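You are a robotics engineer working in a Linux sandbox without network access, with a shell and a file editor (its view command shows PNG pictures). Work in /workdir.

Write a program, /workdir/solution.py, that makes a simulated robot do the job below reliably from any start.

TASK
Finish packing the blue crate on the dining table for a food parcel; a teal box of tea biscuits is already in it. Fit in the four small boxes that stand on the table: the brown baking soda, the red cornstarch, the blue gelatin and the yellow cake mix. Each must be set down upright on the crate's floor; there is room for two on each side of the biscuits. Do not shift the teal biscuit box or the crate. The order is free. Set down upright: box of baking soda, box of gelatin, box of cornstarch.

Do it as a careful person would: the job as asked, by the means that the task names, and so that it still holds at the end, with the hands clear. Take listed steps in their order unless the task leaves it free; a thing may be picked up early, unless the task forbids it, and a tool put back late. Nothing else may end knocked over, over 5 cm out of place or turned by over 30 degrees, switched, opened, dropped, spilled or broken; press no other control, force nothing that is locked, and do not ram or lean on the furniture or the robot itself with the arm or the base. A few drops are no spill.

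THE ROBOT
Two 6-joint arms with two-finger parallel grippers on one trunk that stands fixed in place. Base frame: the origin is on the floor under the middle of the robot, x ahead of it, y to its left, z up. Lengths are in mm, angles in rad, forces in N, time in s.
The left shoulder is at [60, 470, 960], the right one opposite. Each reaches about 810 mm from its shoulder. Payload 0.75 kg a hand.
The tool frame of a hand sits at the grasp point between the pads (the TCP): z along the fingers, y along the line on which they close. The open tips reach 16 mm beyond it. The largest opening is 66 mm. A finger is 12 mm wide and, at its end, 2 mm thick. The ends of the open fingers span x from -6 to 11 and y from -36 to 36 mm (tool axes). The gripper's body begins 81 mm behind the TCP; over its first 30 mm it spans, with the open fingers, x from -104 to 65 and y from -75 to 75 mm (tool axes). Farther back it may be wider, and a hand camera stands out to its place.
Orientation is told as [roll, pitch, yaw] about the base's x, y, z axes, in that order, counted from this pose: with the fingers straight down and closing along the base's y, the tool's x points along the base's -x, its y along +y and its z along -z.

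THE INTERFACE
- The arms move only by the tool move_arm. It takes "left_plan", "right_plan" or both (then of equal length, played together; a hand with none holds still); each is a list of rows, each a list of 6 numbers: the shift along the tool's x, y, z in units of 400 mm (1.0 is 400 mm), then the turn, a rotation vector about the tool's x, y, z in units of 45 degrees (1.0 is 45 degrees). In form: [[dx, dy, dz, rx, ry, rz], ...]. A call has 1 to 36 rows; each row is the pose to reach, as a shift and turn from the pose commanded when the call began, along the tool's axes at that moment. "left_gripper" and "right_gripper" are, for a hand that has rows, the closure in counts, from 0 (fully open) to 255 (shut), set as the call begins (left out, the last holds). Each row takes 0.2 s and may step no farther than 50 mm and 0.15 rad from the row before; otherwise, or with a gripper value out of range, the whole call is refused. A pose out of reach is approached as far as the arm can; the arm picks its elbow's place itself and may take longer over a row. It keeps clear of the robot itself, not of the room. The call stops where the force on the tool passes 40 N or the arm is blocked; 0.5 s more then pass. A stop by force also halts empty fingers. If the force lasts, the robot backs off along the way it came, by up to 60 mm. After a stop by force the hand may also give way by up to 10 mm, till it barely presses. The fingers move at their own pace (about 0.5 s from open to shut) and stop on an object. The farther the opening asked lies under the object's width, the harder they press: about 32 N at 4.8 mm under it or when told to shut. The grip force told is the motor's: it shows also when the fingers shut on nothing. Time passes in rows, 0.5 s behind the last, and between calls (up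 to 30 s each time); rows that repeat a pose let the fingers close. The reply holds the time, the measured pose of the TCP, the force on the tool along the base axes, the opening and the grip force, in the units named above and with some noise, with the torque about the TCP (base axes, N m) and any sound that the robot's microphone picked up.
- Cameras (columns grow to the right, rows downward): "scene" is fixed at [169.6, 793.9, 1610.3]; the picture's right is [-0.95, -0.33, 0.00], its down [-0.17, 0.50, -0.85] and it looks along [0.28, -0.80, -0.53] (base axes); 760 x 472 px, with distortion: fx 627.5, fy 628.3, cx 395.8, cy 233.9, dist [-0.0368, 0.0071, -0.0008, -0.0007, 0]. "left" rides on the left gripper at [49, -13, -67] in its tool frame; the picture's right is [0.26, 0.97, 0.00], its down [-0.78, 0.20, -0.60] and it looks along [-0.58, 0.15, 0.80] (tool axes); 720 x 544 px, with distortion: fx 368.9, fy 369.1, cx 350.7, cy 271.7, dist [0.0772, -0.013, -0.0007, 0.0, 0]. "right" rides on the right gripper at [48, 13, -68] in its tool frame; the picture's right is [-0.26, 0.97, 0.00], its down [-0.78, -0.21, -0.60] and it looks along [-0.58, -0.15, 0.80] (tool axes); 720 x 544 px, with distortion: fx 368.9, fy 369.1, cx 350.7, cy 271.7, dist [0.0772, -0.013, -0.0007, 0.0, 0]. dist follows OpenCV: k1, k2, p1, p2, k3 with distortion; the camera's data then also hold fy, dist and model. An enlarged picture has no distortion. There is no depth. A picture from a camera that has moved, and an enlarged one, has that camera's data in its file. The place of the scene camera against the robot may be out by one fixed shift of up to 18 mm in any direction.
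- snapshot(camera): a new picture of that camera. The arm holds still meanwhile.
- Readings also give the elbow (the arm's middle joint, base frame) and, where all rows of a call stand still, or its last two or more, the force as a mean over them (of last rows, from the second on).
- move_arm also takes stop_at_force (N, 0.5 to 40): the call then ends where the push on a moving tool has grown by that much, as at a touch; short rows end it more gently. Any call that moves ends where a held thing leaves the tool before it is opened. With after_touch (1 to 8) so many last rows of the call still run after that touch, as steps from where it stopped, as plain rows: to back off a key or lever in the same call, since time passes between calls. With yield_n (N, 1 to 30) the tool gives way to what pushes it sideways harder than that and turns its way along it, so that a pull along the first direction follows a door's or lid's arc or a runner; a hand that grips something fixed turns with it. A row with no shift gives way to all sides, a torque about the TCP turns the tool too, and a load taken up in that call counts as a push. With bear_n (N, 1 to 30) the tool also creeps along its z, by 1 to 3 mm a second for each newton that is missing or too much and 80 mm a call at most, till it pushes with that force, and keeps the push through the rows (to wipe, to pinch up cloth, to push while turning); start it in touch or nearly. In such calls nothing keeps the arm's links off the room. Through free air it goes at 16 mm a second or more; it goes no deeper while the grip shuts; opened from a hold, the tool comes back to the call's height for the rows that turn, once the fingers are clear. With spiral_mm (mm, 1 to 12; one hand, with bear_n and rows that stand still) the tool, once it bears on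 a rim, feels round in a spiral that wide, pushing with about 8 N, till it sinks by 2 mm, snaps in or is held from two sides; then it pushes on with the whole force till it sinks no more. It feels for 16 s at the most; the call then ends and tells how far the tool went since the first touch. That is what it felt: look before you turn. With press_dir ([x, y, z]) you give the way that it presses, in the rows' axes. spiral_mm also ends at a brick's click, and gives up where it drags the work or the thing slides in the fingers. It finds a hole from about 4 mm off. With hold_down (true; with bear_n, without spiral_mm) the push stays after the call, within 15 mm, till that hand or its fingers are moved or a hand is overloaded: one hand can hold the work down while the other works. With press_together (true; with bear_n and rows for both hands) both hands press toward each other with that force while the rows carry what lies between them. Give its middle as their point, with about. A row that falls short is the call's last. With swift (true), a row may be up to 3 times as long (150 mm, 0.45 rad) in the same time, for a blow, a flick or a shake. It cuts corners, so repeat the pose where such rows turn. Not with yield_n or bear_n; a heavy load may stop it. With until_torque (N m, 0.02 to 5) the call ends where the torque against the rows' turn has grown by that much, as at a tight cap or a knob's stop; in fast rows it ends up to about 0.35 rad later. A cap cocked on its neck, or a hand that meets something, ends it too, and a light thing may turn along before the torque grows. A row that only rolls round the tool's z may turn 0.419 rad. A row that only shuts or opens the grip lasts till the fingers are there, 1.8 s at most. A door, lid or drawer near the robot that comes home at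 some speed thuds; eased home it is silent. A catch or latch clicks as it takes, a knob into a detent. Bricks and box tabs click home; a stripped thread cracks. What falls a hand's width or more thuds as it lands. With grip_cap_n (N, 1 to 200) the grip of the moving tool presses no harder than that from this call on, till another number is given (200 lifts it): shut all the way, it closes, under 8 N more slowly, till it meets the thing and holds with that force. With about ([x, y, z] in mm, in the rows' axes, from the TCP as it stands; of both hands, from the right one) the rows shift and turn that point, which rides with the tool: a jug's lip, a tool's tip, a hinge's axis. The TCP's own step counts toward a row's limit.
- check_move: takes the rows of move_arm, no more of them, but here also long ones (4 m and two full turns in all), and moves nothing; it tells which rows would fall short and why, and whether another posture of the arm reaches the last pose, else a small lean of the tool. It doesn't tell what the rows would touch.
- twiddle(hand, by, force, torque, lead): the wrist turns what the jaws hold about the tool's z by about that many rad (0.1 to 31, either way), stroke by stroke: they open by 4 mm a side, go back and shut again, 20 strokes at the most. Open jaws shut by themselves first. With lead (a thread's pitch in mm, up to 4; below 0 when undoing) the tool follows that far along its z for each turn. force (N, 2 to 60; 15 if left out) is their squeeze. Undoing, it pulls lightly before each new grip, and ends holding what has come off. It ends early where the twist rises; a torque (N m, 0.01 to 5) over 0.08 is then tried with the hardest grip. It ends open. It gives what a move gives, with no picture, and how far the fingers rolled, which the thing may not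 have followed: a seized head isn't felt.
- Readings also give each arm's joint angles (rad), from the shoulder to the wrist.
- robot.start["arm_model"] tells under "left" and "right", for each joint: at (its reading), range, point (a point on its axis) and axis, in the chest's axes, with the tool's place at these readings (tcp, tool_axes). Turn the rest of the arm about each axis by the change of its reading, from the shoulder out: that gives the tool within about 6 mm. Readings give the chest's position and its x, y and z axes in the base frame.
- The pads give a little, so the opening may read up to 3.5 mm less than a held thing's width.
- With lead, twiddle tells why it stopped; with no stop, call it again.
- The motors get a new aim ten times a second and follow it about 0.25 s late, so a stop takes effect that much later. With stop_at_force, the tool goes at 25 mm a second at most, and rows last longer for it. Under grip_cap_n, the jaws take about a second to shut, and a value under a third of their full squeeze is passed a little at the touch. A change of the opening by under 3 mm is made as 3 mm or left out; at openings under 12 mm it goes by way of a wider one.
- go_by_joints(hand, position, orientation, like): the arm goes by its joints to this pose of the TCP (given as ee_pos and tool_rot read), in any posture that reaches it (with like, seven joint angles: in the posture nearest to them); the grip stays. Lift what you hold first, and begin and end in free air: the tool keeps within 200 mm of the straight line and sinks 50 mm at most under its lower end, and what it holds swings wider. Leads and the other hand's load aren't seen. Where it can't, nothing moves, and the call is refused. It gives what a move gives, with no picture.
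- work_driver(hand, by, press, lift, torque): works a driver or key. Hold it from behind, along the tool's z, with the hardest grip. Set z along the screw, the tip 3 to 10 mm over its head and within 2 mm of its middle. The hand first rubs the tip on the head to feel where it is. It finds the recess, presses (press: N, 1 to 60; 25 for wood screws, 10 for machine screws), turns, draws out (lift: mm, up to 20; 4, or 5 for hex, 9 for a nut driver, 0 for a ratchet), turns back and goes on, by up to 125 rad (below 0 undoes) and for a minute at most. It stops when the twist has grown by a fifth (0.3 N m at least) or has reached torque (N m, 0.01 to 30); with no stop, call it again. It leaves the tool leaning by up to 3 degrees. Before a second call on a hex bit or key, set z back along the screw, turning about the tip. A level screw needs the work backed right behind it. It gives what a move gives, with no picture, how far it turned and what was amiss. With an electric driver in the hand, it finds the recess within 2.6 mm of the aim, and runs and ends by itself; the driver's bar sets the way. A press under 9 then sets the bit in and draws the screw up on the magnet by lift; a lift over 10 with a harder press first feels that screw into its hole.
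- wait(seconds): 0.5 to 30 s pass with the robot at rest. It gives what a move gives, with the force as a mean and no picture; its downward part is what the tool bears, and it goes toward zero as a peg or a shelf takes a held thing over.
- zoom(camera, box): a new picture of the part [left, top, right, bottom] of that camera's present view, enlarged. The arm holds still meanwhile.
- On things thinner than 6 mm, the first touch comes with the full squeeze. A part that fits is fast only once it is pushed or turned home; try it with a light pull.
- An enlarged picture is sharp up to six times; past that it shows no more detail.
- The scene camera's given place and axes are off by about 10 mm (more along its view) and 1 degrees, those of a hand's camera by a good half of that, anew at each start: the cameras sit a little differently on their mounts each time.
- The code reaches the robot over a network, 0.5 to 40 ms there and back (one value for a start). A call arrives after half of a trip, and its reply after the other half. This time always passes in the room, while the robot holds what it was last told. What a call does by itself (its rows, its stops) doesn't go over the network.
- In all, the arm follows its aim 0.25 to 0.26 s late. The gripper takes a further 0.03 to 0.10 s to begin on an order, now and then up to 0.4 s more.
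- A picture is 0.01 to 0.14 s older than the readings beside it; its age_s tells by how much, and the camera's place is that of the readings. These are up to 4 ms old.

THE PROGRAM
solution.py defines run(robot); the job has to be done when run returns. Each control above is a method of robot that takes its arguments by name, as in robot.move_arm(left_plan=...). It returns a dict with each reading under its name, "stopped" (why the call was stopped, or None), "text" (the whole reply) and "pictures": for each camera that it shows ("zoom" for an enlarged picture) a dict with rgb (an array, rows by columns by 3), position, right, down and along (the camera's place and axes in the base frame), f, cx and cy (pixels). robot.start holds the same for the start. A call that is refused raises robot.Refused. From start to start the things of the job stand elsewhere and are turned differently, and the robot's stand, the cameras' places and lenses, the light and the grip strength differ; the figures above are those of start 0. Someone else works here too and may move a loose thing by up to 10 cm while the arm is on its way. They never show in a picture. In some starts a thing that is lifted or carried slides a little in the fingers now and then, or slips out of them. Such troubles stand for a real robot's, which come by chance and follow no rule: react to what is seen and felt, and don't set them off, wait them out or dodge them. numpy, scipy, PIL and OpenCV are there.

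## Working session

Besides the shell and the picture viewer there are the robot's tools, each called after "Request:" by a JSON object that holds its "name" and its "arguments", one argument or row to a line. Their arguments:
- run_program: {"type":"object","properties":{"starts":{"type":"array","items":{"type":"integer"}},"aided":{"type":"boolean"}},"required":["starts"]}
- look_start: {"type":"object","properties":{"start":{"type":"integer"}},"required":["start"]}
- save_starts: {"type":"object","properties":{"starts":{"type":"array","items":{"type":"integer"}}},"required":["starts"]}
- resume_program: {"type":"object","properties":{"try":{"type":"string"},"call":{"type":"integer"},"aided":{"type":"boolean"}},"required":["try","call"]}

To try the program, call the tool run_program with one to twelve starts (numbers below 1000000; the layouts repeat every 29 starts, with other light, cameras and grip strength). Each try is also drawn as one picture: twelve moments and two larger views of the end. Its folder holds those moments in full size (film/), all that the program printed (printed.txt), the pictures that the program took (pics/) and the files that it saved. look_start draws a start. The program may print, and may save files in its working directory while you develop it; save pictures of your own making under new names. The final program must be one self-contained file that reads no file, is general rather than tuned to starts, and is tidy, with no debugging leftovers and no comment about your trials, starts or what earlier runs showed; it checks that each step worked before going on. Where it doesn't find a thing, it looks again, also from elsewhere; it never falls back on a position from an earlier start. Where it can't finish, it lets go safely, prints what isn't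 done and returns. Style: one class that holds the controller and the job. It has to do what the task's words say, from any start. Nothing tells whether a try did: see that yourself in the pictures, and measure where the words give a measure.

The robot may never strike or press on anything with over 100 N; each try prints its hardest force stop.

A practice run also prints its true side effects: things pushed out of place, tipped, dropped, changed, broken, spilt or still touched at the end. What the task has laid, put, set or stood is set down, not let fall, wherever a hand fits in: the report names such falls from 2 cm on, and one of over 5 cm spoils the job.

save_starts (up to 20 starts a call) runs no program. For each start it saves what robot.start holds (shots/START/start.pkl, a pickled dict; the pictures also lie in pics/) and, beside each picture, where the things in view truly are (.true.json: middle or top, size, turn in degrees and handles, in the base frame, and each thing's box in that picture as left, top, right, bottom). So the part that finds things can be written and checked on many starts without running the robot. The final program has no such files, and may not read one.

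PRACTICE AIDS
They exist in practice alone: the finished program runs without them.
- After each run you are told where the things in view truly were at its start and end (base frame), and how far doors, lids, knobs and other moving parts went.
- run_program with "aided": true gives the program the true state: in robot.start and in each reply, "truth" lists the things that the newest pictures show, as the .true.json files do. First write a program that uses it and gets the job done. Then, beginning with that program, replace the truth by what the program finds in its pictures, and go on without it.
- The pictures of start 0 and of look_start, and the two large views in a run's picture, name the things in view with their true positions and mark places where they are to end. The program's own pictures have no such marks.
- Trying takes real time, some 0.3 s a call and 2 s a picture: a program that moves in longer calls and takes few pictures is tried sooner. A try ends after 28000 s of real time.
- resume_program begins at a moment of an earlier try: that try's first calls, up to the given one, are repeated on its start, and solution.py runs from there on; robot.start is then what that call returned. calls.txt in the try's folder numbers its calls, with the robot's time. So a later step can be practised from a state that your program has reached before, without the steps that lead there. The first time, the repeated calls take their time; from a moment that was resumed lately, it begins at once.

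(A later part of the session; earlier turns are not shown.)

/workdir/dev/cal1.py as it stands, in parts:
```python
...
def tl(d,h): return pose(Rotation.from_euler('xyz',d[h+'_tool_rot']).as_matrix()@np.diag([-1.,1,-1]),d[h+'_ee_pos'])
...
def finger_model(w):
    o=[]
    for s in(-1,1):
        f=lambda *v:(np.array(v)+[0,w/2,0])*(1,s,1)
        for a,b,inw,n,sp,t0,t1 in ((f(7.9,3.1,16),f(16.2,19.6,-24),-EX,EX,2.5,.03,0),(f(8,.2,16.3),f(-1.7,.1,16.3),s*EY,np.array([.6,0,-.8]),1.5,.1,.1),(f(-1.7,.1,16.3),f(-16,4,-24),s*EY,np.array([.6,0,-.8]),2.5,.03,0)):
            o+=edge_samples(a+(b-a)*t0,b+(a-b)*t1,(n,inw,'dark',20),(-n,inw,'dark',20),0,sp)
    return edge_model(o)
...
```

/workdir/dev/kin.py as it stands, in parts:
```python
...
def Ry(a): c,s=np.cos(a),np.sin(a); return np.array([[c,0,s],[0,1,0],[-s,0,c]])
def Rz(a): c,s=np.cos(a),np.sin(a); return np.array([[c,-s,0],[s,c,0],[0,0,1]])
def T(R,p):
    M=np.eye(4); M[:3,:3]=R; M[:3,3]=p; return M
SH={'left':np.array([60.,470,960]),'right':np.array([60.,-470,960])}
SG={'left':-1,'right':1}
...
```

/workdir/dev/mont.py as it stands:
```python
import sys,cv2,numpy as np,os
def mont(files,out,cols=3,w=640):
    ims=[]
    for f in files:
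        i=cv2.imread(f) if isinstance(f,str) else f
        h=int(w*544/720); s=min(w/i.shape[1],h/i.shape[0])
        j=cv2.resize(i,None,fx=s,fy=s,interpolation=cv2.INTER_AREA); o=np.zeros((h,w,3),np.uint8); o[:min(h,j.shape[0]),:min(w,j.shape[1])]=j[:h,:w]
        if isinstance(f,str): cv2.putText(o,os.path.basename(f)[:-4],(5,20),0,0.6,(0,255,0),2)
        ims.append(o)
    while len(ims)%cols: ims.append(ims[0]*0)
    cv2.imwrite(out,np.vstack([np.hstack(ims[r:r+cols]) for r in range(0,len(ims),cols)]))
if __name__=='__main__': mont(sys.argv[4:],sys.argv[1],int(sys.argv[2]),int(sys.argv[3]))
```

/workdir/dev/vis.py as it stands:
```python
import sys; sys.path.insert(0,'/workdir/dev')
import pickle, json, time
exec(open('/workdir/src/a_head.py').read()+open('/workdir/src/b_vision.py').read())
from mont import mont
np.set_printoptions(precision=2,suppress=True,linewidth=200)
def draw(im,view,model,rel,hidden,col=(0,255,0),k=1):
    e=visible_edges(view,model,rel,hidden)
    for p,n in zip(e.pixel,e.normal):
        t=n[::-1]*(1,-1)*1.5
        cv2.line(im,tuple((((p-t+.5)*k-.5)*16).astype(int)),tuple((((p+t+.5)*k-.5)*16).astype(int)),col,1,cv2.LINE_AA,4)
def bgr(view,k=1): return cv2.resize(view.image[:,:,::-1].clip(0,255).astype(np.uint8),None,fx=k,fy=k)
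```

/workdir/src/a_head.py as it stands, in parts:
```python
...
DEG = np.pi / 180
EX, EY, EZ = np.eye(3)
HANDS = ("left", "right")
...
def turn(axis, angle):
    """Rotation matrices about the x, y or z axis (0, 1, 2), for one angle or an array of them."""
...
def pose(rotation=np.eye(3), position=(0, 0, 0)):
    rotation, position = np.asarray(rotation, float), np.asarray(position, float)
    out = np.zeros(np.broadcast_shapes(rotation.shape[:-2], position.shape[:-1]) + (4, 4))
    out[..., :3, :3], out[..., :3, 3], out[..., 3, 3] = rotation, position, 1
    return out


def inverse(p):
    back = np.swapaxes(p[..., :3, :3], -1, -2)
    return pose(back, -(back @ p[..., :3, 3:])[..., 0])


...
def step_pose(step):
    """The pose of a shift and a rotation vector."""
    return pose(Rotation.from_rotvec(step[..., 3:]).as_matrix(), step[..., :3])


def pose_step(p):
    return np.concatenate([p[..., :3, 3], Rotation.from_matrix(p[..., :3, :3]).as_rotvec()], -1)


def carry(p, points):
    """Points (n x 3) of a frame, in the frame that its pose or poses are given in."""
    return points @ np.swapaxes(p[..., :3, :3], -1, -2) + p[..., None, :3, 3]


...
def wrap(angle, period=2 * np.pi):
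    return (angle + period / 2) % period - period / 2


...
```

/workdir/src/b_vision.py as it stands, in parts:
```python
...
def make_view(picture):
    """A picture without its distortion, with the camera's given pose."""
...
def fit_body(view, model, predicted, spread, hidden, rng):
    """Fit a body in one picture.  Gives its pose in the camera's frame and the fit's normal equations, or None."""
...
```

```bash
cd /workdir/dev; cat > cal2.py <<'EOF'
from vis import *
import kin
res=pickle.load(open('cal.pkl','rb'))
def jac(h,q):
    s=kin.SG[h]; S=kin.SH[h]; A0=kin.Rz(s*q[0]); A=A0@kin.Ry(q[1]); el=S+A@[60,0,300]; B=A@kin.Ry(q[3]); w=el+B@[0,0,300]
    B2=B@kin.Rz(s*q[4]); C=B2@kin.Ry(q[5])@kin.Rz(s*q[6]); t=w+C@[0,0,199.7]
    ax=[EZ*s,A0[:,1],A0[:,1],B[:,2]*s,B2[:,1],C[:,2]*s]; pt=[S,S,el,w,w,w]
    J=np.array([np.r_[np.cross(a,t-p),a] for a,p in zip(ax,pt)]).T
    m=[(0.8,(S+el)/2,1),(0.7,(el+w)/2,2),(1.0,w+C@[0,0,90],5)]
    tau=np.array([sum(mm*np.cross(c-p,-EZ*9.81e-3)@a for mm,c,k in m if k>=i) for i,(a,p) in enumerate(zip(ax,pt))])
    return J,tau
G={}
for r in res: G.setdefault((r.s,r.h),[]).append(r)
D={}
for k,rs in G.items():
    mounts=np.array([pose_step(r.fing.relative@inverse(inverse(r.G)@r.T)) for r in rs]); mt=np.median(mounts,0)
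    ys=[];Js=[];Ts=[];Rs=[];Ps=[]
    for r in rs:
        Tt=r.C@step_pose(mt)@inverse(r.G)@r.T
        ys.append(np.r_[Tt[:3,3]-r.T[:3,3],Rotation.from_matrix(Tt[:3,:3]@r.T[:3,:3].T).as_rotvec()])
        J,tau=jac(k[1],r.q); Js.append(J); Ts.append(tau); Rs.append(r.T[:3,:3]); Ps.append(r.T[:3,3])
    D[k]=Record(y=np.array(ys),J=np.array(Js),tau=np.array(Ts),R=np.array(Rs),P=np.array(Ps),F=np.array([r.F for r in rs]),q=np.array([r.q for r in rs]))
pickle.dump(D,open('cal2.pkl','wb'))
sc=np.array([1,1,1,1/DEG,1/DEG,1/DEG]); W=np.array([1,1,1,300,300,300.])
def blk(R): M=np.zeros((6,6)); M[:3,:3]=M[3:,3:]=R; return M
def skew(c): return np.array([[0,-c[2],c[1]],[c[2],0,-c[0]],[-c[1],c[0],0]])
def base(p): M=np.eye(6); M[:3,3:]=-skew(p); return M
models={
 'none':lambda d,i:np.zeros((6,1)),
 'joint':lambda d,i:d.J[i],
 'tool':lambda d,i:blk(d.R[i]),
 'tool+base':lambda d,i:np.c_[blk(d.R[i]),base(d.P[i]-[60,0,960])],
 'joint+flex':lambda d,i:np.c_[d.J[i],d.J[i][:,[1,2,4]]*d.tau[i][[1,2,4]]],
 'joint+tool':lambda d,i:np.c_[d.J[i],blk(d.R[i])[:,:5]],
 'joint+tool+flex':lambda d,i:np.c_[d.J[i],blk(d.R[i])[:,:5],d.J[i][:,[1,2,4]]*d.tau[i][[1,2,4]]],
 'joint+tool+flex+base':lambda d,i:np.c_[d.J[i],blk(d.R[i])[:,:5],d.J[i][:,[1,2,4]]*d.tau[i][[1,2,4]],base(d.P[i]-[60,0,960])[:,:5]],
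}
for n,f in models.items():
    out=[];loo=[];print(n)
    for k,d in D.items():
        A=np.array([f(d,i)*W[:,None] for i in range(len(d.y))]); y=d.y*W
        x=np.linalg.lstsq(A.reshape(-1,A.shape[2]),y.ravel(),rcond=None)[0]; out.append((y-A@x)/W*sc)
        for i in range(len(y)):
            m=np.arange(len(y))!=i; xx=np.linalg.lstsq(A[m].reshape(-1,A.shape[2]),y[m].ravel(),rcond=None)[0]; loo.append((y[i]-A[i]@xx)/W*sc)
        if n in('joint+flex','joint','joint+tool+flex'):
            u=np.full(len(x),1/DEG)
            if 'tool' in n: u[6:9]=1
            print('   ',k,x*u)
    print('  rms',np.concatenate(out).std(0),'loo',np.array(loo).std(0))
EOF
python3 cal2.py
```

```text
none
  rms [2.   2.96 2.9  1.72 1.49 1.51] loo [2.   2.96 2.9  1.72 1.49 1.51]
joint
    (11, 'left') [-1.84 -0.47  0.51  4.49 -0.2  -0.12]
    (11, 'right') [ 0.45  0.09 -0.19 -1.06  0.02 -2.79]
    (8, 'left') [ 1.09 -0.28  0.39 -2.26 -1.18 -1.18]
    (8, 'right') [-0.28  0.67 -0.75 -0.23  1.37 -1.66]
    (13, 'left') [ 0.48 -0.21  0.2  -1.   -0.49  2.72]
    (13, 'right') [-0.53 -0.67  0.65  1.85 -0.75 -2.85]
    (2, 'left') [-0.44  0.5  -0.59  0.14  1.4  -0.22]
    (2, 'right') [ 0.3  -0.66  0.77 -0.15 -1.56 -1.04]
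  rms [0.84 0.9  1.01 0.18 0.21 0.15] loo [0.89 0.97 1.09 0.19 0.23 0.16]
tool
  rms [1.81 1.35 1.84 0.7  0.75 0.62] loo [1.96 1.47 2.   0.76 0.81 0.67]
tool+base
  rms [1.69 1.16 2.95 0.36 0.48 0.44] loo [1.98 1.42 3.44 0.4  0.55 0.48]
joint+flex
    (11, 'left') [-1.84 -0.7  -0.95  4.49 -0.15 -0.12  0.03  0.35 -0.21]
    (11, 'right') [ 0.45  0.05 -0.17 -1.06  0.06 -2.8   0.01 -0.   -0.18]
    (8, 'left') [ 1.1  -0.83  0.39 -2.27 -1.35 -1.16  0.07  0.    0.69]
    (8, 'right') [-0.28  0.74 -3.21 -0.24  1.52 -1.64 -0.01  0.59 -0.72]
    (13, 'left') [ 0.49 -0.46 -0.42 -1.01 -0.58  2.74  0.03  0.16  0.53]
    (13, 'right') [-0.54 -1.01  0.76  1.85 -0.7  -2.85  0.04 -0.02 -0.17]
    (2, 'left') [-0.44  0.81 -1.82  0.13  1.4  -0.21 -0.04  0.28  0.06]
    (2, 'right') [ 0.3  -1.06  1.99 -0.16 -1.58 -1.03  0.06 -0.29  0.09]
  rms [0.85 0.93 0.68 0.18 0.2  0.15] loo [0.91 1.   0.78 0.2  0.23 0.16]
joint+tool
  rms [0.75 0.63 0.81 0.09 0.12 0.08] loo [0.88 0.79 0.89 0.1  0.14 0.08]
joint+tool+flex
    (11, 'left') [-1.73 -0.2  -0.69  4.38  0.12  0.    0.07  0.43 -1.72 -0.22 -0.34  0.01  0.22 -0.21]
    (11, 'right') [ 0.45  0.05 -0.41 -1.19  0.08 -2.74 -0.22  0.31 -0.2  -0.1  -0.18  0.01  0.04  0.08]
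    (8, 'left') [ 0.76 -0.5   0.02 -1.84 -0.87 -1.63 -0.82 -2.57 -0.01 -0.56  0.05  0.06  0.02  0.16]
    (8, 'right') [-0.19  0.99 -2.8  -0.27  1.36 -1.61 -1.36 -0.67 -2.2   0.09 -0.34 -0.02  0.54 -0.47]
    (13, 'left') [ 0.29 -0.41  0.27 -0.71 -0.89  2.44 -0.   -1.86 -0.46  0.13  0.62  0.03  0.    0.13]
    (13, 'right') [-0.47 -0.57  1.17  1.77 -0.47 -2.72  2.09  0.14 -0.44  0.01 -0.15  0.03 -0.27  0.22]
    (2, 'left') [-0.34  0.49 -2.04  0.19  1.08 -0.23 -1.08  1.3  -1.18  0.1   0.22 -0.02  0.45 -0.38]
    (2, 'right') [ 0.21 -0.97  1.63 -0.06 -1.36 -1.11  1.34  0.94  1.17  0.14  0.16  0.05 -0.29  0.08]
  rms [0.72 0.64 0.55 0.09 0.12 0.08] loo [0.86 0.81 0.67 0.11 0.14 0.09]
joint+tool+flex+base
  rms [0.6  0.44 0.45 0.08 0.1  0.07] loo [0.75 0.65 0.61 0.1  0.13 0.08]
```

```bash
cd /workdir/dev; cat > t1.py <<'EOF'
from cal1 import *
ims=[]
for s,idx in ((11,[2,3]),(2,[3,4]),(8,[5,11])):
    L=pickle.load(open(f'../runs/005_start{s}/log.pkl','rb'))
    for i in idx:
        c,r,last=L[i]
        v=make_view(r['pictures'][c]); T=tl(last,c); w=last[c+'_width']
        rel=inverse(v.given)@T; cc=inverse(rel)[:3,3]; K=np.eye(6); K[:3,3:]=np.array([[0,-cc[2],cc[1]],[cc[2],0,-cc[0]],[-cc[1],cc[0],0]])
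        fm=finger_model(w); nohid=lambda P,e:np.zeros(len(P),bool)
        ff=fit_body(v,fm,rel,K@np.diag([4.5**2]*3+[(0.6*DEG)**2]*3)@K.T,nohid,rng)
        im=bgr(v,2); draw(im,v,fm,ff.relative,nohid,k=2); ims.append(im[250:850,250:1150])
print({k:v for k,v in r['pictures'][c].items() if k!='rgb'})
mont(ims,'../pics/a.png',3,600)
EOF
python3 t1.py
```

```text
{'position': array([516.2, 260.6, 974.4]), 'right': array([ 0.92,  0.32, -0.21]), 'down': array([ 0.23, -0.02,  0.97]), 'along': array([ 0.31, -0.95, -0.09]), 'f': 368.9, 'cx': 350.7, 'cy': 271.7, 'fy': 369.1, 'dist': array([ 0.08, -0.01, -0.  ,  0.  ,  0.  ]), 'model': 'radial', 'age_s': 0.074}
```

View /workdir/pics/a.png

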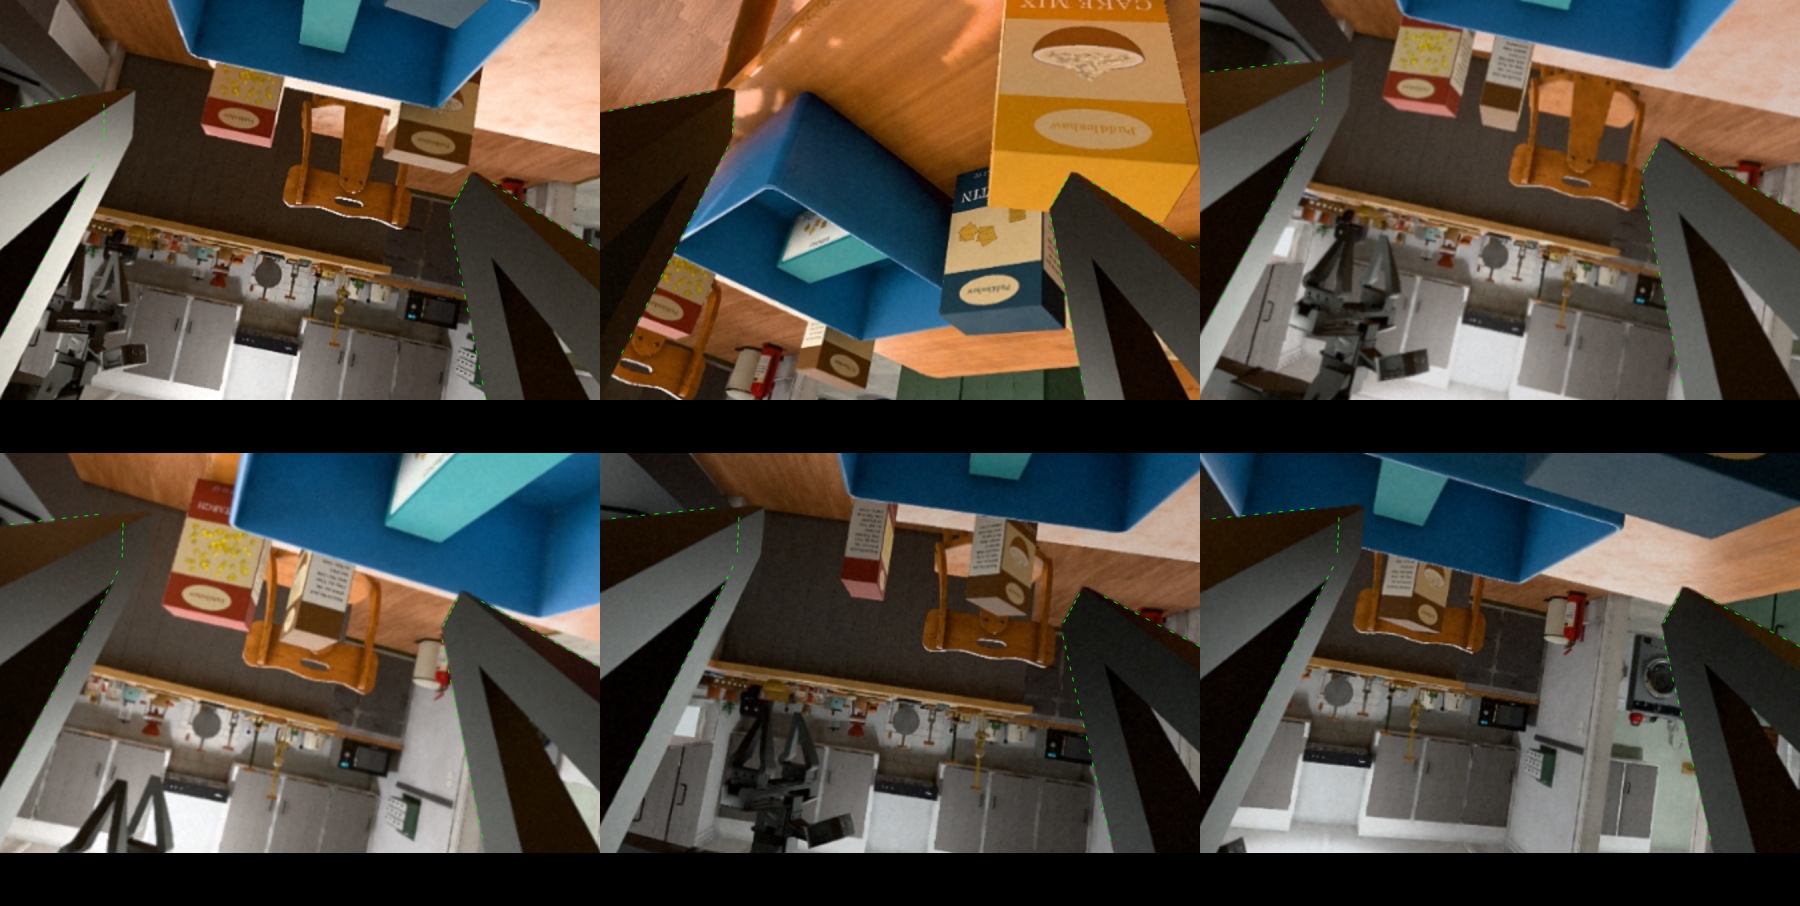

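```bash
cd /workdir; cat > src/c_arm.py <<'EOF'


# ---------------------------------------------------------------------------------------------------------------------
# The arms

SHOULDER = {"left": np.array([60.0, 470.0, 960.0]), "right": np.array([60.0, -470.0, 960.0])}
JOINT_SIGN = {"left": np.array([-1, 1, 1, -1, 1, -1]), "right": np.ones(6)}
JOINT_LOW = np.array([-3.054, -1.815, 0.035, -3.054, -1.833, -3.054])
JOINT_HIGH = np.array([3.054, 1.222, 3.107, 3.054, 2.199, 3.054])
UPPER_ARM, FOREARM, HAND = np.array([60.0, 0.0, 300.0]), 300.0, 199.7
DOWN = np.diag([-1.0, 1.0, -1.0])
OPEN = 66.0
PADS = np.array([3.0, 0.0, 12.0])

# Balls (centre in the tool's frame, radius) that cover a finger, counted from its pad, and the gripper's body.
FINGER_BALLS = np.array([(0, 1.5, 13.5, 3), (6, 1.5, 13.5, 3), (-2, 5, 4, 4), (6, 5, 4, 4), (-5, 8, -8, 6),
                         (7, 8, -8, 6), (-9, 12, -24, 8), (9, 12, -24, 8)]
                        + [(x, 17, z, 11) for x in (-17, 0, 17) for z in (-42, -60)], float)
BODY_BALLS = np.array([(x, y, -86, 19) for x in (-12, 12) for y in (-57, -28, 0, 28, 57)]
                      + [(54, y, -82, 13) for y in (-13, 13)] + [(35, 0, -95, 18), (-84, 0, -119, 33), (-50, 0, -115, 28)]
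                      + [(0, 0, z, 40) for z in (-128, -164, -200)], float)


def tool_axes(heading, lean):
    """Fingers that close level and lean from straight down toward a heading."""
    return turn(2, heading) @ turn(1, -np.asarray(lean)) @ DOWN


def arm_chain(hand, joints):
    """The elbow, the wrist and the tool's pose at these joint angles."""
    q = np.moveaxis(joints, -1, 0)
    upper = turn(2, q[0]) @ turn(1, q[1])
    lower = upper @ turn(1, q[2])
    elbow = SHOULDER[hand] + upper @ UPPER_ARM
    wrist = elbow + lower[..., 2] * FOREARM
    axes = lower @ turn(2, q[3]) @ turn(1, q[4]) @ turn(2, q[5])
    return elbow, wrist, pose(axes, wrist + axes[..., 2] * HAND)


def tool_at(hand, joints):
    return arm_chain(hand, joints)[2]


def joints_for(hand, tool):
    """The joint angles for tool poses, for both ways to bend the wrist, and the stretch from shoulder to wrist."""
    wrist = tool[..., :3, 3] - HAND * tool[..., :3, 2] - SHOULDER[hand]
    stretch = np.linalg.norm(wrist, axis=-1)
    upper, crank = np.linalg.norm(UPPER_ARM), np.arctan2(UPPER_ARM[0], UPPER_ARM[2])
    at_shoulder = np.arccos(np.clip((upper ** 2 + stretch ** 2 - FOREARM ** 2) / (2 * upper * stretch), -1, 1))
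    at_elbow = np.arccos(np.clip((stretch ** 2 - upper ** 2 - FOREARM ** 2) / (2 * upper * FOREARM), -1, 1))
    waist = np.arctan2(wrist[..., 1], wrist[..., 0])
    lift, bend = np.arccos(wrist[..., 2] / stretch) - at_shoulder - crank, at_elbow + crank
    rest = np.swapaxes(turn(2, waist) @ turn(1, lift + bend), -1, -2) @ tool[..., :3, :3]
    ways = [np.stack([waist, lift, bend, np.arctan2(s * rest[..., 1, 2], s * rest[..., 0, 2]),
                      s * np.arccos(np.clip(rest[..., 2, 2], -1, 1)),
                      np.arctan2(s * rest[..., 2, 1], -s * rest[..., 2, 0])], -1) for s in (1, -1)]
    return np.stack(ways, -2), stretch


def joints_along(hand, tools, joints):
    """The joint angles that follow a row of tool poses without a jump, beginning near these."""
    path = []
    for ways in joints_for(hand, tools)[0]:
        steps = wrap(ways - joints)
        joints = joints + steps[np.argmin(np.abs(steps).sum(-1))]
        path.append(joints)
    return np.array(path)


def joint_room(joints):
    return np.minimum(joints - JOINT_LOW, JOINT_HIGH - joints).min(-1)


def hand_balls(width):
    finger = FINGER_BALLS + (0, width / 2, 0, 0)
    return np.concatenate([finger, finger * (1, -1, 1, 1), BODY_BALLS])


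def arm_balls(hand, joints, width):
    """The centres and radii of balls that cover the gripper (first) and the arm."""
    elbow, wrist, tool = arm_chain(hand, joints)
    own, shares = hand_balls(width), np.linspace(0, 1, 7)[:-1, None]
    links = [end[..., None, :] * (1 - shares) + start[..., None, :] * shares
             for start, end in ((wrist, elbow), (SHOULDER[hand], elbow))]
    return np.concatenate([carry(tool, own[:, :3]), *links], -2), np.r_[own[:, 3], np.full(2 * len(shares), 42.0)]


def block_distance(points, place, half):
    """Signed distances of points from a block."""
    beyond = np.abs((points - place[:3, 3]) @ place[:3, :3]) - half
    return np.linalg.norm(np.maximum(beyond, 0), axis=-1) + np.minimum(beyond.max(-1), 0)
EOF
cat > dev/exp_joint.py <<'EOF'

import pickle
np.set_printoptions(precision=2,suppress=True,linewidth=200)
def run(robot):
    rd=lambda r,h: pose(Rotation.from_euler('xyz',r[h+'_tool_rot']).as_matrix()@DOWN,r[h+'_ee_pos'])
    jq=lambda r,h: np.delete(r[h+'_joint angles'],2)*JOINT_SIGN[h]
    cmd={h:rd(robot.start,h) for h in HANDS}; Q={h:jq(robot.start,h) for h in HANDS}; log=[]; out=open('out.txt','w')
    def go(h,q,tag,hold=3,check=False):
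        q0=Q[h]; n=1
        while True:
            T=tool_at(h,q0+(q-q0)*np.linspace(0,1,n+1)[:,None]); d=pose_step(inverse(T[:-1])@T[1:])
            if np.linalg.norm(d[:,:3],axis=1).max()<35 and np.linalg.norm(d[:,3:],axis=1).max()<.1 and np.abs(q-q0).max()/n<.12: break
            n+=1
        T=np.concatenate([T[1:]]+[T[-1:]]*hold)
        for k in range(0,len(T),24):
            rows=(pose_step(inverse(cmd[h])@T[k:k+24])/([400]*3+[np.pi/4]*3)).tolist()
            if check: print('CHECK',{a:b for a,b in robot.check_move(**{h+'_plan':rows}).items()},file=out)
            r=robot.move_arm(**{h+'_plan':rows}); cmd[h]=T[k:k+24][-1]
            extra=[l for l in r['text'].split('\n') if not l.startswith(('left_','right_','chest','time_s'))]
            if r['stopped'] or check: print(r['stopped'],extra,file=out)
        Q[h]=q; qq=joints_along(h,rd(r,h)[None],jq(r,h))[0]
        log.append((h,tag,q,jq(r,h),rd(r,h),r[h+'_wrist_force'],r['time_s']))
        print(h,tag,r['time_s'],'cmd',q/DEG,'lag',(q-jq(r,h))/DEG,'tcp',rd(r,h)[:3,3]-T[-1][:3,3],file=out)
        return r
    def ik(h,az,al,p,b=0): return joints_for(h,pose(tool_axes(az*DEG,al*DEG),p))[0][b]
    go('left',ik('left',-20,0,(330,430,1100)),'park')
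    h='right'
    go(h,ik(h,20,0,(330,-400,1100)),'park')
    rng=np.random.default_rng(0)
    q=ik(h,10,30,(520,-300,1060)); go(h,q,'a')
    for j in range(6):
        for d in (1,.3,-.3,-.3,-.3,-.3,-.3,-1):
            q=q.copy(); q[j]+=d*DEG; go(h,q,'step%d'%j,hold=2)
    for k in range(14):
        while True:
            T=pose(tool_axes(rng.uniform(-20,60)*DEG,rng.uniform(0,75)*DEG),(rng.uniform(350,700),rng.uniform(-450,0),rng.uniform(1020,1100)))
            w,s=joints_for(h,T)
            if s<595 and abs(w[0][3])<2 and w[0][4]>.3: break
        go(h,w[0],'rand')
    go(h,ik(h,0,30,(580,-400,1050)),'pos')
    go(h,ik(h,0,75,(600,-400,1000),1),'neg',check=True)
    go(h,ik(h,0,75,(640,-100,1000),1),'neg far',check=True)
    for y in (-50,-30,-20,-12,-6):
        print('stretch',joints_for(h,pose(tool_axes(0,75*DEG),(642,y,1000)))[1],file=out)
        go(h,ik(h,0,75,(642,y,1000),1),'stretch',check=True)
    go(h,ik(h,0,75,(640,-100,1000),1),'neg far')
    go(h,ik(h,0,75,(640,-100,1000),0),'flip',check=True)
    go(h,ik(h,0,75,(600,-250,1000),0),'flip2',check=True)
    for b in (1,0):
        q=ik(h,0,70,(600,-300,1020),b); T=tool_at(h,q)
        try:
            r=robot.go_by_joints(hand=h,position=T[:3,3].tolist(),orientation=Rotation.from_matrix(T[:3,:3]@DOWN).as_euler('xyz').tolist(),like=np.insert(q,2,0).tolist())
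            print('byjoints',q/DEG,(q-jq(r,h))/DEG,r['text'],file=out); Q[h]=q; cmd[h]=T
        except robot.Refused as e: print('refused',e,file=out)
        go(h,Q[h],'stay')
    pickle.dump(log,open('log.pkl','wb')); out.close()
EOF
cat src/a_head.py src/c_arm.py dev/exp_joint.py > solution.py; python3 -c "
exec(open('solution.py').read())
q=np.array([.3,.2,1.2,.5,.7,-.4]); T=tool_at('left',q); print(joints_for('left',T)); print(arm_balls('left',np.array([q,q]),66)[0].shape)"
```

```text
(array([[ 0.3 ,  0.2 ,  1.2 ,  0.5 ,  0.7 , -0.4 ],
       [ 0.3 ,  0.2 ,  1.2 , -2.64, -0.7 ,  2.74]]), np.float64(531.3923248416573))
(2, 58, 3)
```

Request:
{"name": "run_program", "arguments": {
  "starts": [8]
}}

```text
start 8: the program ran to its end; ended at 153 s after 92 calls; force stops 0; side effects: none; picture: runs/006_start8/film.png
truly, at the start (base frame, mm): box of baking soda middle [579.0, -375.0, 825.0], turned 129.0 degrees; recycling crate middle [530.0, -100.0, 805.0], turned 0.0 degrees; box of gelatin middle [600.0, 120.0, 825.0], turned 0.0 degrees; box of cornstarch middle [406.0, -386.0, 825.0], turned 93.0 degrees; box of cake mix middle [459.0, 169.0, 825.0], turned 84.0 degrees; box of tea biscuits middle [530.0, -100.0, 794.0], turned 90.0 degrees
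truly, at the end (base frame, mm): box of baking soda middle [579.0, -375.0, 825.0], turned 129.0 degrees; recycling crate middle [530.0, -100.0, 805.0], turned 0.0 degrees; box of gelatin middle [600.0, 120.0, 825.0], turned 0.0 degrees; box of cornstarch middle [406.0, -386.0, 825.0], turned 93.0 degrees; box of cake mix middle [459.0, 169.0, 825.0], turned 84.0 degrees; box of tea biscuits middle [530.0, -100.0, 794.0], turned 90.0 degrees; near table leaf middle [725.0, -270.0, 720.0], slid to 0.0 (shut 0.0, open 300.0)
truly, parts that move: near table leaf slides from 0 (shut) to 300 (open) mm: 0 at the start, 0 to 0 on the way, 0 at the end
```

```bash
cd /workdir; cut -c1-420 runs/006_start8/out.txt
```

```text
left park 3.7 cmd [ -8.43 -16.    99.34   0.    96.66  11.57] lag [-0.92 -0.99  0.17  0.92  0.29 -0.75] tcp [ 3.8  0.8 -3.9]
right park 5.7 cmd [ 14.53 -14.89  98.31   0.    96.58  -5.47] lag [-0.25 -0.51  0.22  0.    0.38 -0.25] tcp [ 2.4  1.9 -1.6]
right a 8.2 cmd [22.88  6.41 87.12 -7.61 57.33 15.33] lag [ 0.08  0.63 -0.37 -0.22 -0.65  0.21] tcp [-4.  -2.3  1.5]
right step0 9.3 cmd [23.88  6.41 87.12 -7.61 57.33 15.33] lag [ 0.16  0.63 -0.26 -0.22 -0.37  0.03] tcp [-2.66 -2.3   2.2 ]
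right step0 10.4 cmd [24.18  6.41 87.12 -7.61 57.33 15.33] lag [ 0.18  0.51 -0.26 -0.11 -0.25  0.03] tcp [-2.52 -2.39  2.1 ]
right step0 11.5 cmd [23.88  6.41 87.12 -7.61 57.33 15.33] lag [-0.12  0.51 -0.26 -0.11 -0.25  0.03] tcp [-3.16 -0.2   2.2 ]
right step0 12.7 cmd [23.58  6.41 87.12 -7.61 57.33 15.33] lag [-0.31  0.51 -0.2   0.18 -0.25 -0.08] tcp [-3.09  0.89  2.1 ]
right step0 13.8 cmd [23.28  6.41 87.12 -7.61 57.33 15.33] lag [-0.21  0.51 -0.2   0.18 -0.25  0.03] tcp [-3.2   0.49  2.2 ]
right step0 14.9 cmd [22.98  6.41 87.12 -7.61 57.33 15.33] lag [-0.33  0.51 -0.2   0.3  -0.25 -0.08] tcp [-3.   0.7  2.5]
right step0 16.0 cmd [22.68  6.41 87.12 -7.61 57.33 15.33] lag [-0.    0.4  -0.2  -0.11 -0.25  0.03] tcp [-2.59 -0.19  2.4 ]
right step0 17.1 cmd [21.68  6.41 87.12 -7.61 57.33 15.33] lag [-0.2   0.4  -0.2   0.01 -0.25  0.15] tcp [-2.86  1.07  2.5 ]
right step1 18.2 cmd [21.68  7.41 87.12 -7.61 57.33 15.33] lag [-0.2   0.54 -0.2   0.07 -0.2  -0.25] tcp [-2.71  0.75  3.67]
right step1 19.4 cmd [21.68  7.71 87.12 -7.61 57.33 15.33] lag [-0.2   0.84 -0.2   0.07  0.03 -0.25] tcp [-2.55  0.88  5.44]
right step1 20.5 cmd [21.68  7.41 87.12 -7.61 57.33 15.33] lag [-0.2   0.42 -0.2   0.07  0.03 -0.25] tcp [-2.01  0.95  2.77]
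right step1 21.6 cmd [21.68  7.11 87.12 -7.61 57.33 15.33] lag [-0.2   0.12 -0.09  0.18 -0.2  -0.25] tcp [-1.86  0.83 -0.01]
right step1 22.7 cmd [21.68  6.81 87.12 -7.61 57.33 15.33] lag [-0.2  -0.18 -0.09  0.18 -0.37 -0.25] tcp [-1.7   0.72 -2.18]
right step1 23.9 cmd [21.68  6.51 87.12 -7.61 57.33 15.33] lag [-0.2  -0.48  0.03  0.18 -0.37 -0.25] tcp [-1.02  1.01 -4.34]
right step1 25.0 cmd [21.68  6.21 87.12 -7.61 57.33 15.33] lag [-0.09 -0.78  0.03 -0.22 -0.37 -0.2 ] tcp [-0.63  1.3  -6.91]
right step1 26.1 cmd [21.68  5.21 87.12 -7.61 57.33 15.33] lag [-0.09 -1.49  0.03  0.01 -0.37 -0.2 ] tcp [  0.79   1.18 -13.24]
right step2 27.2 cmd [21.68  5.21 88.12 -7.61 57.33 15.33] lag [-0.09 -1.26  0.4   0.18 -0.37 -0.2 ] tcp [ 1.91  1.09 -8.77]
right step2 28.3 cmd [21.68  5.21 88.42 -7.61 57.33 15.33] lag [-0.09 -1.2   0.12  0.18 -0.08 -0.2 ] tcp [ 1.64  0.96 -9.29]
right step2 29.4 cmd [21.68  5.21 88.12 -7.61 57.33 15.33] lag [-0.09 -1.2  -0.18  0.18 -0.08 -0.2 ] tcp [  0.71   0.59 -11.07]
right step2 30.6 cmd [21.68  5.21 87.82 -7.61 57.33 15.33] lag [-0.09 -1.2   0.04  0.07 -0.6  -0.2 ] tcp [  0.09   0.42 -10.36]
right step2 31.7 cmd [21.68  5.21 87.52 -7.61 57.33 15.33] lag [-0.09 -1.09 -0.26  0.07 -0.08 -0.2 ] tcp [  0.28   1.06 -11.34]
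right step2 32.8 cmd [21.68  5.21 87.22 -7.61 57.33 15.33] lag [-0.09 -1.09 -0.1   0.07 -0.48 -0.2 ] tcp [ -0.02   0.7  -10.34]
right step2 33.9 cmd [21.68  5.21 86.92 -7.61 57.33 15.33] lag [-0.09 -1.09 -0.29  0.18 -0.48 -0.2 ] tcp [ -0.5   -0.15 -11.84]
right step2 35.0 cmd [21.68  5.21 85.92 -7.61 57.33 15.33] lag [-0.09 -1.09 -0.6   0.01 -0.25 -0.2 ] tcp [ -0.89   0.4  -13.57]
right step3 36.2 cmd [21.68  5.21 85.92 -6.61 57.33 15.33] lag [-0.09 -0.97 -0.48  0.38 -0.08 -0.2 ] tcp [  0.19  -0.1  -11.91]
right step3 37.3 cmd [21.68  5.21 85.92 -6.31 57.33 15.33] lag [-0.09 -0.97 -0.37 -0.12 -0.08 -0.08] tcp [ -0.19   0.99 -11.41]
right step3 38.4 cmd [21.68  5.21 85.92 -6.61 57.33 15.33] lag [-0.09 -0.97 -0.37 -0.42 -0.08 -0.08] tcp [ -0.41   1.8  -11.01]
right step3 39.5 cmd [21.68  5.21 85.92 -6.91 57.33 15.33] lag [-0.09 -0.97 -0.26 -0.09 -0.08 -0.08] tcp [  0.06   1.01 -10.41]
right step3 40.6 cmd [21.68  5.21 85.92 -7.21 57.33 15.33] lag [-0.09 -0.97 -0.26 -0.11 -0.25 -0.08] tcp [ -0.36   1.22 -10.22]
right step3 41.8 cmd [21.68  5.21 85.92 -7.51 57.33 15.33] lag [-0.09 -0.86 -0.2   0.11 -0.08 -0.08] tcp [ 0.41  0.33 -9.53]
right step3 42.9 cmd [21.68  5.21 85.92 -7.81 57.33 15.33] lag [-0.09 -0.86 -0.2  -0.19 -0.08 -0.08] tcp [ 0.09  1.14 -9.35]
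right step3 44.0 cmd [21.68  5.21 85.92 -8.81 57.33 15.33] lag [-0.09 -0.86 -0.2  -0.22 -0.08 -0.08] tcp [-0.09  1.43 -8.97]
right step4 45.1 cmd [21.68  5.21 85.92 -8.81 58.33 15.33] lag [-0.09 -0.86 -0.2  -0.1   0.    0.03] tcp [ 0.48  1.3  -8.6 ]
right step4 46.2 cmd [21.68  5.21 85.92 -8.81 58.63 15.33] lag [-0.09 -0.86 -0.2  -0.1   0.3   0.03] tcp [ 1.29  1.71 -7.77]
right step4 47.4 cmd [21.68  5.21 85.92 -8.81 58.33 15.33] lag [-0.03 -0.8  -0.2  -0.1   0.    0.03] tcp [ 0.48  1.2  -8.1 ]
right step4 48.5 cmd [21.68  5.21 85.92 -8.81 58.03 15.33] lag [-0.03 -0.8  -0.2  -0.1  -0.18  0.15] tcp [-0.13  0.79 -8.22]
right step4 49.6 cmd [21.68  5.21 85.92 -8.81 57.73 15.33] lag [-0.03 -0.8  -0.08 -0.1  -0.48  0.15] tcp [-0.83  0.38 -8.46]
right step4 50.7 cmd [21.68  5.21 85.92 -8.81 57.43 15.33] lag [-0.03 -0.8  -0.08 -0.1  -0.78  0.15] tcp [-1.43 -0.03 -8.49]
right step4 51.8 cmd [21.68  5.21 85.92 -8.81 57.13 15.33] lag [-0.09 -0.8  -0.08  0.18 -0.4  -0.08] tcp [-0.22 -0.14 -7.63]
right step4 52.9 cmd [21.68  5.21 85.92 -8.81 56.13 15.33] lag [-0.09 -0.69 -0.08  0.18 -0.36 -0.25] tcp [-0.55 -0.   -7.57]
right step5 54.1 cmd [21.68  5.21 85.92 -8.81 56.13 16.33] lag [-0.09 -0.69 -0.08 -0.1  -0.19  0.35] tcp [-0.05  1.3  -7.17]
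right step5 55.2 cmd [21.68  5.21 85.92 -8.81 56.13 16.63] lag [-0.09 -0.69 -0.08 -0.1  -0.19  0.24] tcp [-0.15  1.2  -7.17]
right step5 56.3 cmd [21.68  5.21 85.92 -8.81 56.13 16.33] lag [-0.09 -0.69 -0.08 -0.1  -0.19 -0.06] tcp [-0.15  1.2  -6.97]
right step5 57.4 cmd [21.68  5.21 85.92 -8.81 56.13 16.03] lag [-0.09 -0.69 -0.08 -0.1  -0.19 -0.36] tcp [-0.15  1.2  -6.87]
right step5 58.5 cmd [21.68  5.21 85.92 -8.81 56.13 15.73] lag [-0.09 -0.69 -0.08 -0.1   0.15 -0.48] tcp [ 0.35  1.3  -6.47]
right step5 59.7 cmd [21.68  5.21 85.92 -8.81 56.13 15.43] lag [-0.09 -0.57 -0.08 -0.1  -0.19 -0.15] tcp [-0.45  1.1  -6.77]
right step5 60.8 cmd [21.68  5.21 85.92 -8.81 56.13 15.13] lag [-0.09 -0.57 -0.08 -0.1  -0.25 -0.45] tcp [-0.45  1.1  -6.47]
right step5 61.9 cmd [21.68  5.21 85.92 -8.81 56.13 14.13] lag [-0.09 -0.57 -0.08  0.07 -0.19 -0.48] tcp [ 0.05  0.5  -5.97]
right rand 64.6 cmd [ -1.89 -21.58 109.4   11.19  75.24 -34.09] lag [ 0.11 -0.89  0.42 -0.33  0.13  0.12] tcp [ 3.16  0.36 -1.56]
right rand 67.9 cmd [ 18.17  26.    57.99  28.25  59.43 -41.3 ] lag [ 0.18  0.21 -0.22  0.18 -0.56 -0.22] tcp [-2.12 -2.13 -0.11]
right rand 74.0 cmd [ 30.06   2.09 111.19 -79.05  32.79  94.27] lag [-0.13 -1.29  0.38 -0.44 -0.5   0.25] tcp [ 2.09  0.73 -8.51]
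right rand 76.7 cmd [ 33.4   38.47  57.87 -66.44  23.98  70.76] lag [ 0.11  0.48 -0.62  0.08 -0.2   0.05] tcp [-0.99 -3.19  0.46]
right rand 80.4 cmd [48.26  5.3  87.91 -7.49 58.49 15.49] lag [-0.16 -1.52  0.53  0.59 -0.24 -0.21] tcp [ 3.12  2.13 -8.73]
right rand 83.1 cmd [17.84 17.17 71.94  3.49 66.99 -8.57] lag [-0.03  0.39  0.03  0.11 -0.33  0.26] tcp [-1.61 -0.16  3.07]
right rand 85.5 cmd [  1.48  24.72  51.77  12.93  92.26 -47.95] lag [ 0.11  0.42 -0.54 -0.25  0.35 -0.22] tcp [-1.32  0.49  1.39]
right rand 89.2 cmd [ 16.88  24.71  68.59 -16.27  56.53  30.2 ] lag [ 0.21 -0.1   0.81 -0.45 -0.65  0.41] tcp [ 0.29 -0.39  3.84]
right rand 92.3 cmd [44.84  4.55 88.77 -8.24 74.19 33.86] lag [-0.13 -1.35  0.48  0.64 -0.01 -0.35] tcp [ 2.84  1.65 -7.1 ]
right rand 96.2 cmd [ 51.48  21.7   85.11 -76.37  20.36  83.2 ] lag [-0.03  0.38 -0.49  0.12 -0.56  0.18] tcp [-1.03 -3.17  0.21]
right rand 99.9 cmd [37.56 25.6  62.99  2.29 54.16 -3.77] lag [-0.26  0.39 -0.32  0.51  0.19 -0.45] tcp [-2.06  0.5   1.93]
right rand 103.2 cmd [ -3.33  27.59  62.5   42.05  53.39 -56.61] lag [-0.    0.49 -0.41  0.16 -0.29 -0.29] tcp [-3.02  0.78  1.58]
right rand 105.6 cmd [ -0.52  36.31  38.34  13.15  74.8  -23.62] lag [ 0.28 -0.19  0.52 -0.54 -0.61  0.16] tcp [-0.66 -1.43  1.84]
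right rand 110.9 cmd [ 67.35   8.09 112.78 -92.88  42.78 113.91] lag [-0.03 -1.31  0.36 -0.47 -0.6   0.92] tcp [ 1.57  0.41 -9.04]
right pos 115.2 cmd [ 9.46 13.08 79.91 -5.59 57.47 11.23] lag [-0.05  0.48 -0.36 -0.21 -0.06  0.22] tcp [-2.8  0.6  1.7]
CHECK {'stopped': None, 'text': 'every row is in reach', 'every row is in reach': '', 'pictures': {}}
None ["right joints allow a turn about the tool's z of: [3.316, -2.618]"]
right neg 119.0 cmd [ 11.4   12.04 117.06  25.73 -26.1  -20.41] lag [-0.   -0.73  0.23 -0.05 -0.37 -0.02] tcp [ 1.1  1.  -6.6]
CHECK {'stopped': None, 'text': 'every row is in reach', 'every row is in reach': '', 'pictures': {}}
None ["right joints allow a turn about the tool's z of: [4.363, -1.571]"]
right neg far 122.3 cmd [ 43.71  42.96  63.88  93.88 -41.99 -81.32] lag [-0.01  0.05  0.06 -0.31  0.01  0.38] tcp [-0.4 -0.3  0.7]
stretch 579.8351075978436
CHECK {'stopped': None, 'text': 'every row is in reach', 'every row is in reach': '', 'pictures': {}}
None ["right joints allow a turn about the tool's z of: [4.712, -1.396]"]
right stretch 124.0 cmd [ 47.19  52.88  45.07 103.15 -46.69 -93.2 ] lag [-0.02 -0.12  0.15 -0.16  0.01  0.31] tcp [ 0.2 -0.3 -0.3]
stretch 594.4819189874515
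CHECK {'stopped': None, 'text': 'every row is in reach', 'every row is in reach': '', 'pictures': {}}
None ["right joints allow a turn about the tool's z of: [4.712, -1.222]"]
right stretch 125.6 cmd [ 48.51  58.77  33.63 107.76 -49.45 -99.92] lag [ 0.04 -0.25  0.52 -0.24  0.17  0.58] tcp [ 0.2 -0.2  0.7]
stretch 601.9208851693077
CHECK {'stopped': None, 'text': 'every row is in reach', 'every row is in reach': '', 'pictures': {}}
None ["right joints allow a turn about the tool's z of: [4.887, -1.222]"]
right stretch 127.1 cmd [  49.15   63.39   24.52  111.08  -51.54 -105.13] lag [-0.07 -1.3   2.52 -0.93  0.54  1.78] tcp [0.7 0.8 0.5]
stretch 607.924955897521
CHECK {'stopped': None, 'text': 'every row is in reach', 'every row is in reach': '', 'pictures': {}}
None ["right joints allow a turn about the tool's z of: [0.0, -1.047]"]
right stretch 128.7 cmd [  49.65   70.02   11.31  115.44  -54.61 -112.45] lag [ 0.03  1.6  -3.42  1.14 -0.69 -1.64] tcp [ 0.47 -0.81  0.5 ]
stretch 612.4579593759909
CHECK {'stopped': None, 'text': 'every row is in reach', 'every row is in reach': '', 'pictures': {}}
None ["right joints allow a turn about the tool's z of: [0.0, -1.047]"]
right stretch 130.0 cmd [  50.02   70.08   11.31  115.23  -54.91 -112.19] lag [-0.    1.15 -2.27  0.76 -0.42 -0.98] tcp [-0.46 -0.06  0.28]
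right neg far 132.7 cmd [ 43.71  42.96  63.88  93.88 -41.99 -81.32] lag [-0.3  -2.41  0.8  -0.42  0.64  0.67] tcp [ -0.2   2.9 -23.2]
CHECK {'stopped': None, 'text': 'every row is in reach', 'every row is in reach': '', 'pictures': {}}
None ["right joints allow a turn about the tool's z of: [1.571, -4.363]"]
CHECK {'stopped': None, 'text': 'every row is in reach', 'every row is in reach': '', 'pictures': {}}
None ["right joints allow a turn about the tool's z of: [1.222, -4.712]"]
right flip 139.8 cmd [ 43.71  42.96  63.88 -86.12  41.99  98.68] lag [-0.07 -2.01  0.06 -0.34  0.5   0.3 ] tcp [  0.1   2.9 -23.9]
CHECK {'stopped': None, 'text': 'every row is in reach', 'every row is in reach': '', 'pictures': {}}
None ["right joints allow a turn about the tool's z of: [0.698, -5.236]"]
right flip2 142.1 cmd [  32.37   20.71  103.28 -115.03   34.8   128.95] lag [-0.35 -1.69  0.49 -0.73 -0.32  0.72] tcp [  0.6   2.9 -13.3]
byjoints [ 25.76  13.94 105.71  73.44 -25.22 -62.43] [-0.14 -2.45  0.12  0.15 -0.12 -0.15] time_s: 146.5
left_ee_pos: [329.3, 431.7, 1099.1]
left_tool_rot: [-0.017, -0.002, -0.346]
left_wrist_force: [0.3, -0.7, 0.2]
left_wrist_torque: [0.03, 0.0, 0.0]
left_width: 65.9
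left_grasp_force: 0.1
left_joint angles: [0.127, -0.281, 0.0, 1.738, 0.017, 1.688, -0.216]
left_elbow: [34.1, 473.1, 1265.2]
right_ee_pos: [601.3, -297.1, 996.6]
right_tool_rot: [-0.045, -1.185, 0.047]
right_wrist_force: [11.7, 4.8, -5.6]
right_wrist_torque: [0.08, 0.09, 0.33]
right_width: 65.9
right_grasp_force: 0.0
right_joint angles: [0.452, 0.286, 0.0, 1.843, 1.279, -0.438, -1.087]
right_elbow: [188.0, -408.0, 1230.9]
chest position: [0.1, -0.0, 959.9]
chest axes: [[1.0, 0.0, 0.0], [0.0, 1.0, 0.0], [0.0, 0.0, 1.0]]
right stay 147.8 cmd [ 25.76  13.94 105.71  73.44 -25.22 -62.43] lag [-0.14 -2.33  0.   -0.48 -0.12  0.59] tcp [  0.9   2.2 -23.6]
byjoints [  25.76   13.94  105.71 -106.56   25.22  117.57] [ 0.03 -2.16 -0.11 -0.97  0.41  0.86] time_s: 152.0
left_ee_pos: [329.3, 431.7, 1099.1]
left_tool_rot: [-0.017, -0.002, -0.346]
left_wrist_force: [0.0, 0.2, -0.4]
left_wrist_torque: [0.01, -0.03, 0.02]
left_width: 65.9
left_grasp_force: 0.1
left_joint angles: [0.127, -0.281, 0.0, 1.738, 0.017, 1.688, -0.216]
left_elbow: [34.1, 473.1, 1265.2]
right_ee_pos: [600.7, -299.1, 996.1]
right_tool_rot: [-0.04, -1.176, 0.04]
right_wrist_force: [10.4, 3.9, -3.8]
right_wrist_torque: [0.19, 0.25, 0.33]
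right_width: 65.9
right_grasp_force: 0.0
right_joint angles: [0.449, 0.281, 0.0, 1.847, -1.843, 0.433, 2.037]
right_elbow: [187.0, -409.0, 1232.0]
chest position: [0.1, -0.0, 959.9]
chest axes: [[1.0, 0.0, 0.0], [0.0, 1.0, 0.0], [0.0, 0.0, 1.0]]
right stay 153.3 cmd [  25.76   13.94  105.71 -106.56   25.22  117.57] lag [ 0.03 -2.16 -0.11 -0.85  0.41  0.86] tcp [  0.6   0.8 -23.6]
```

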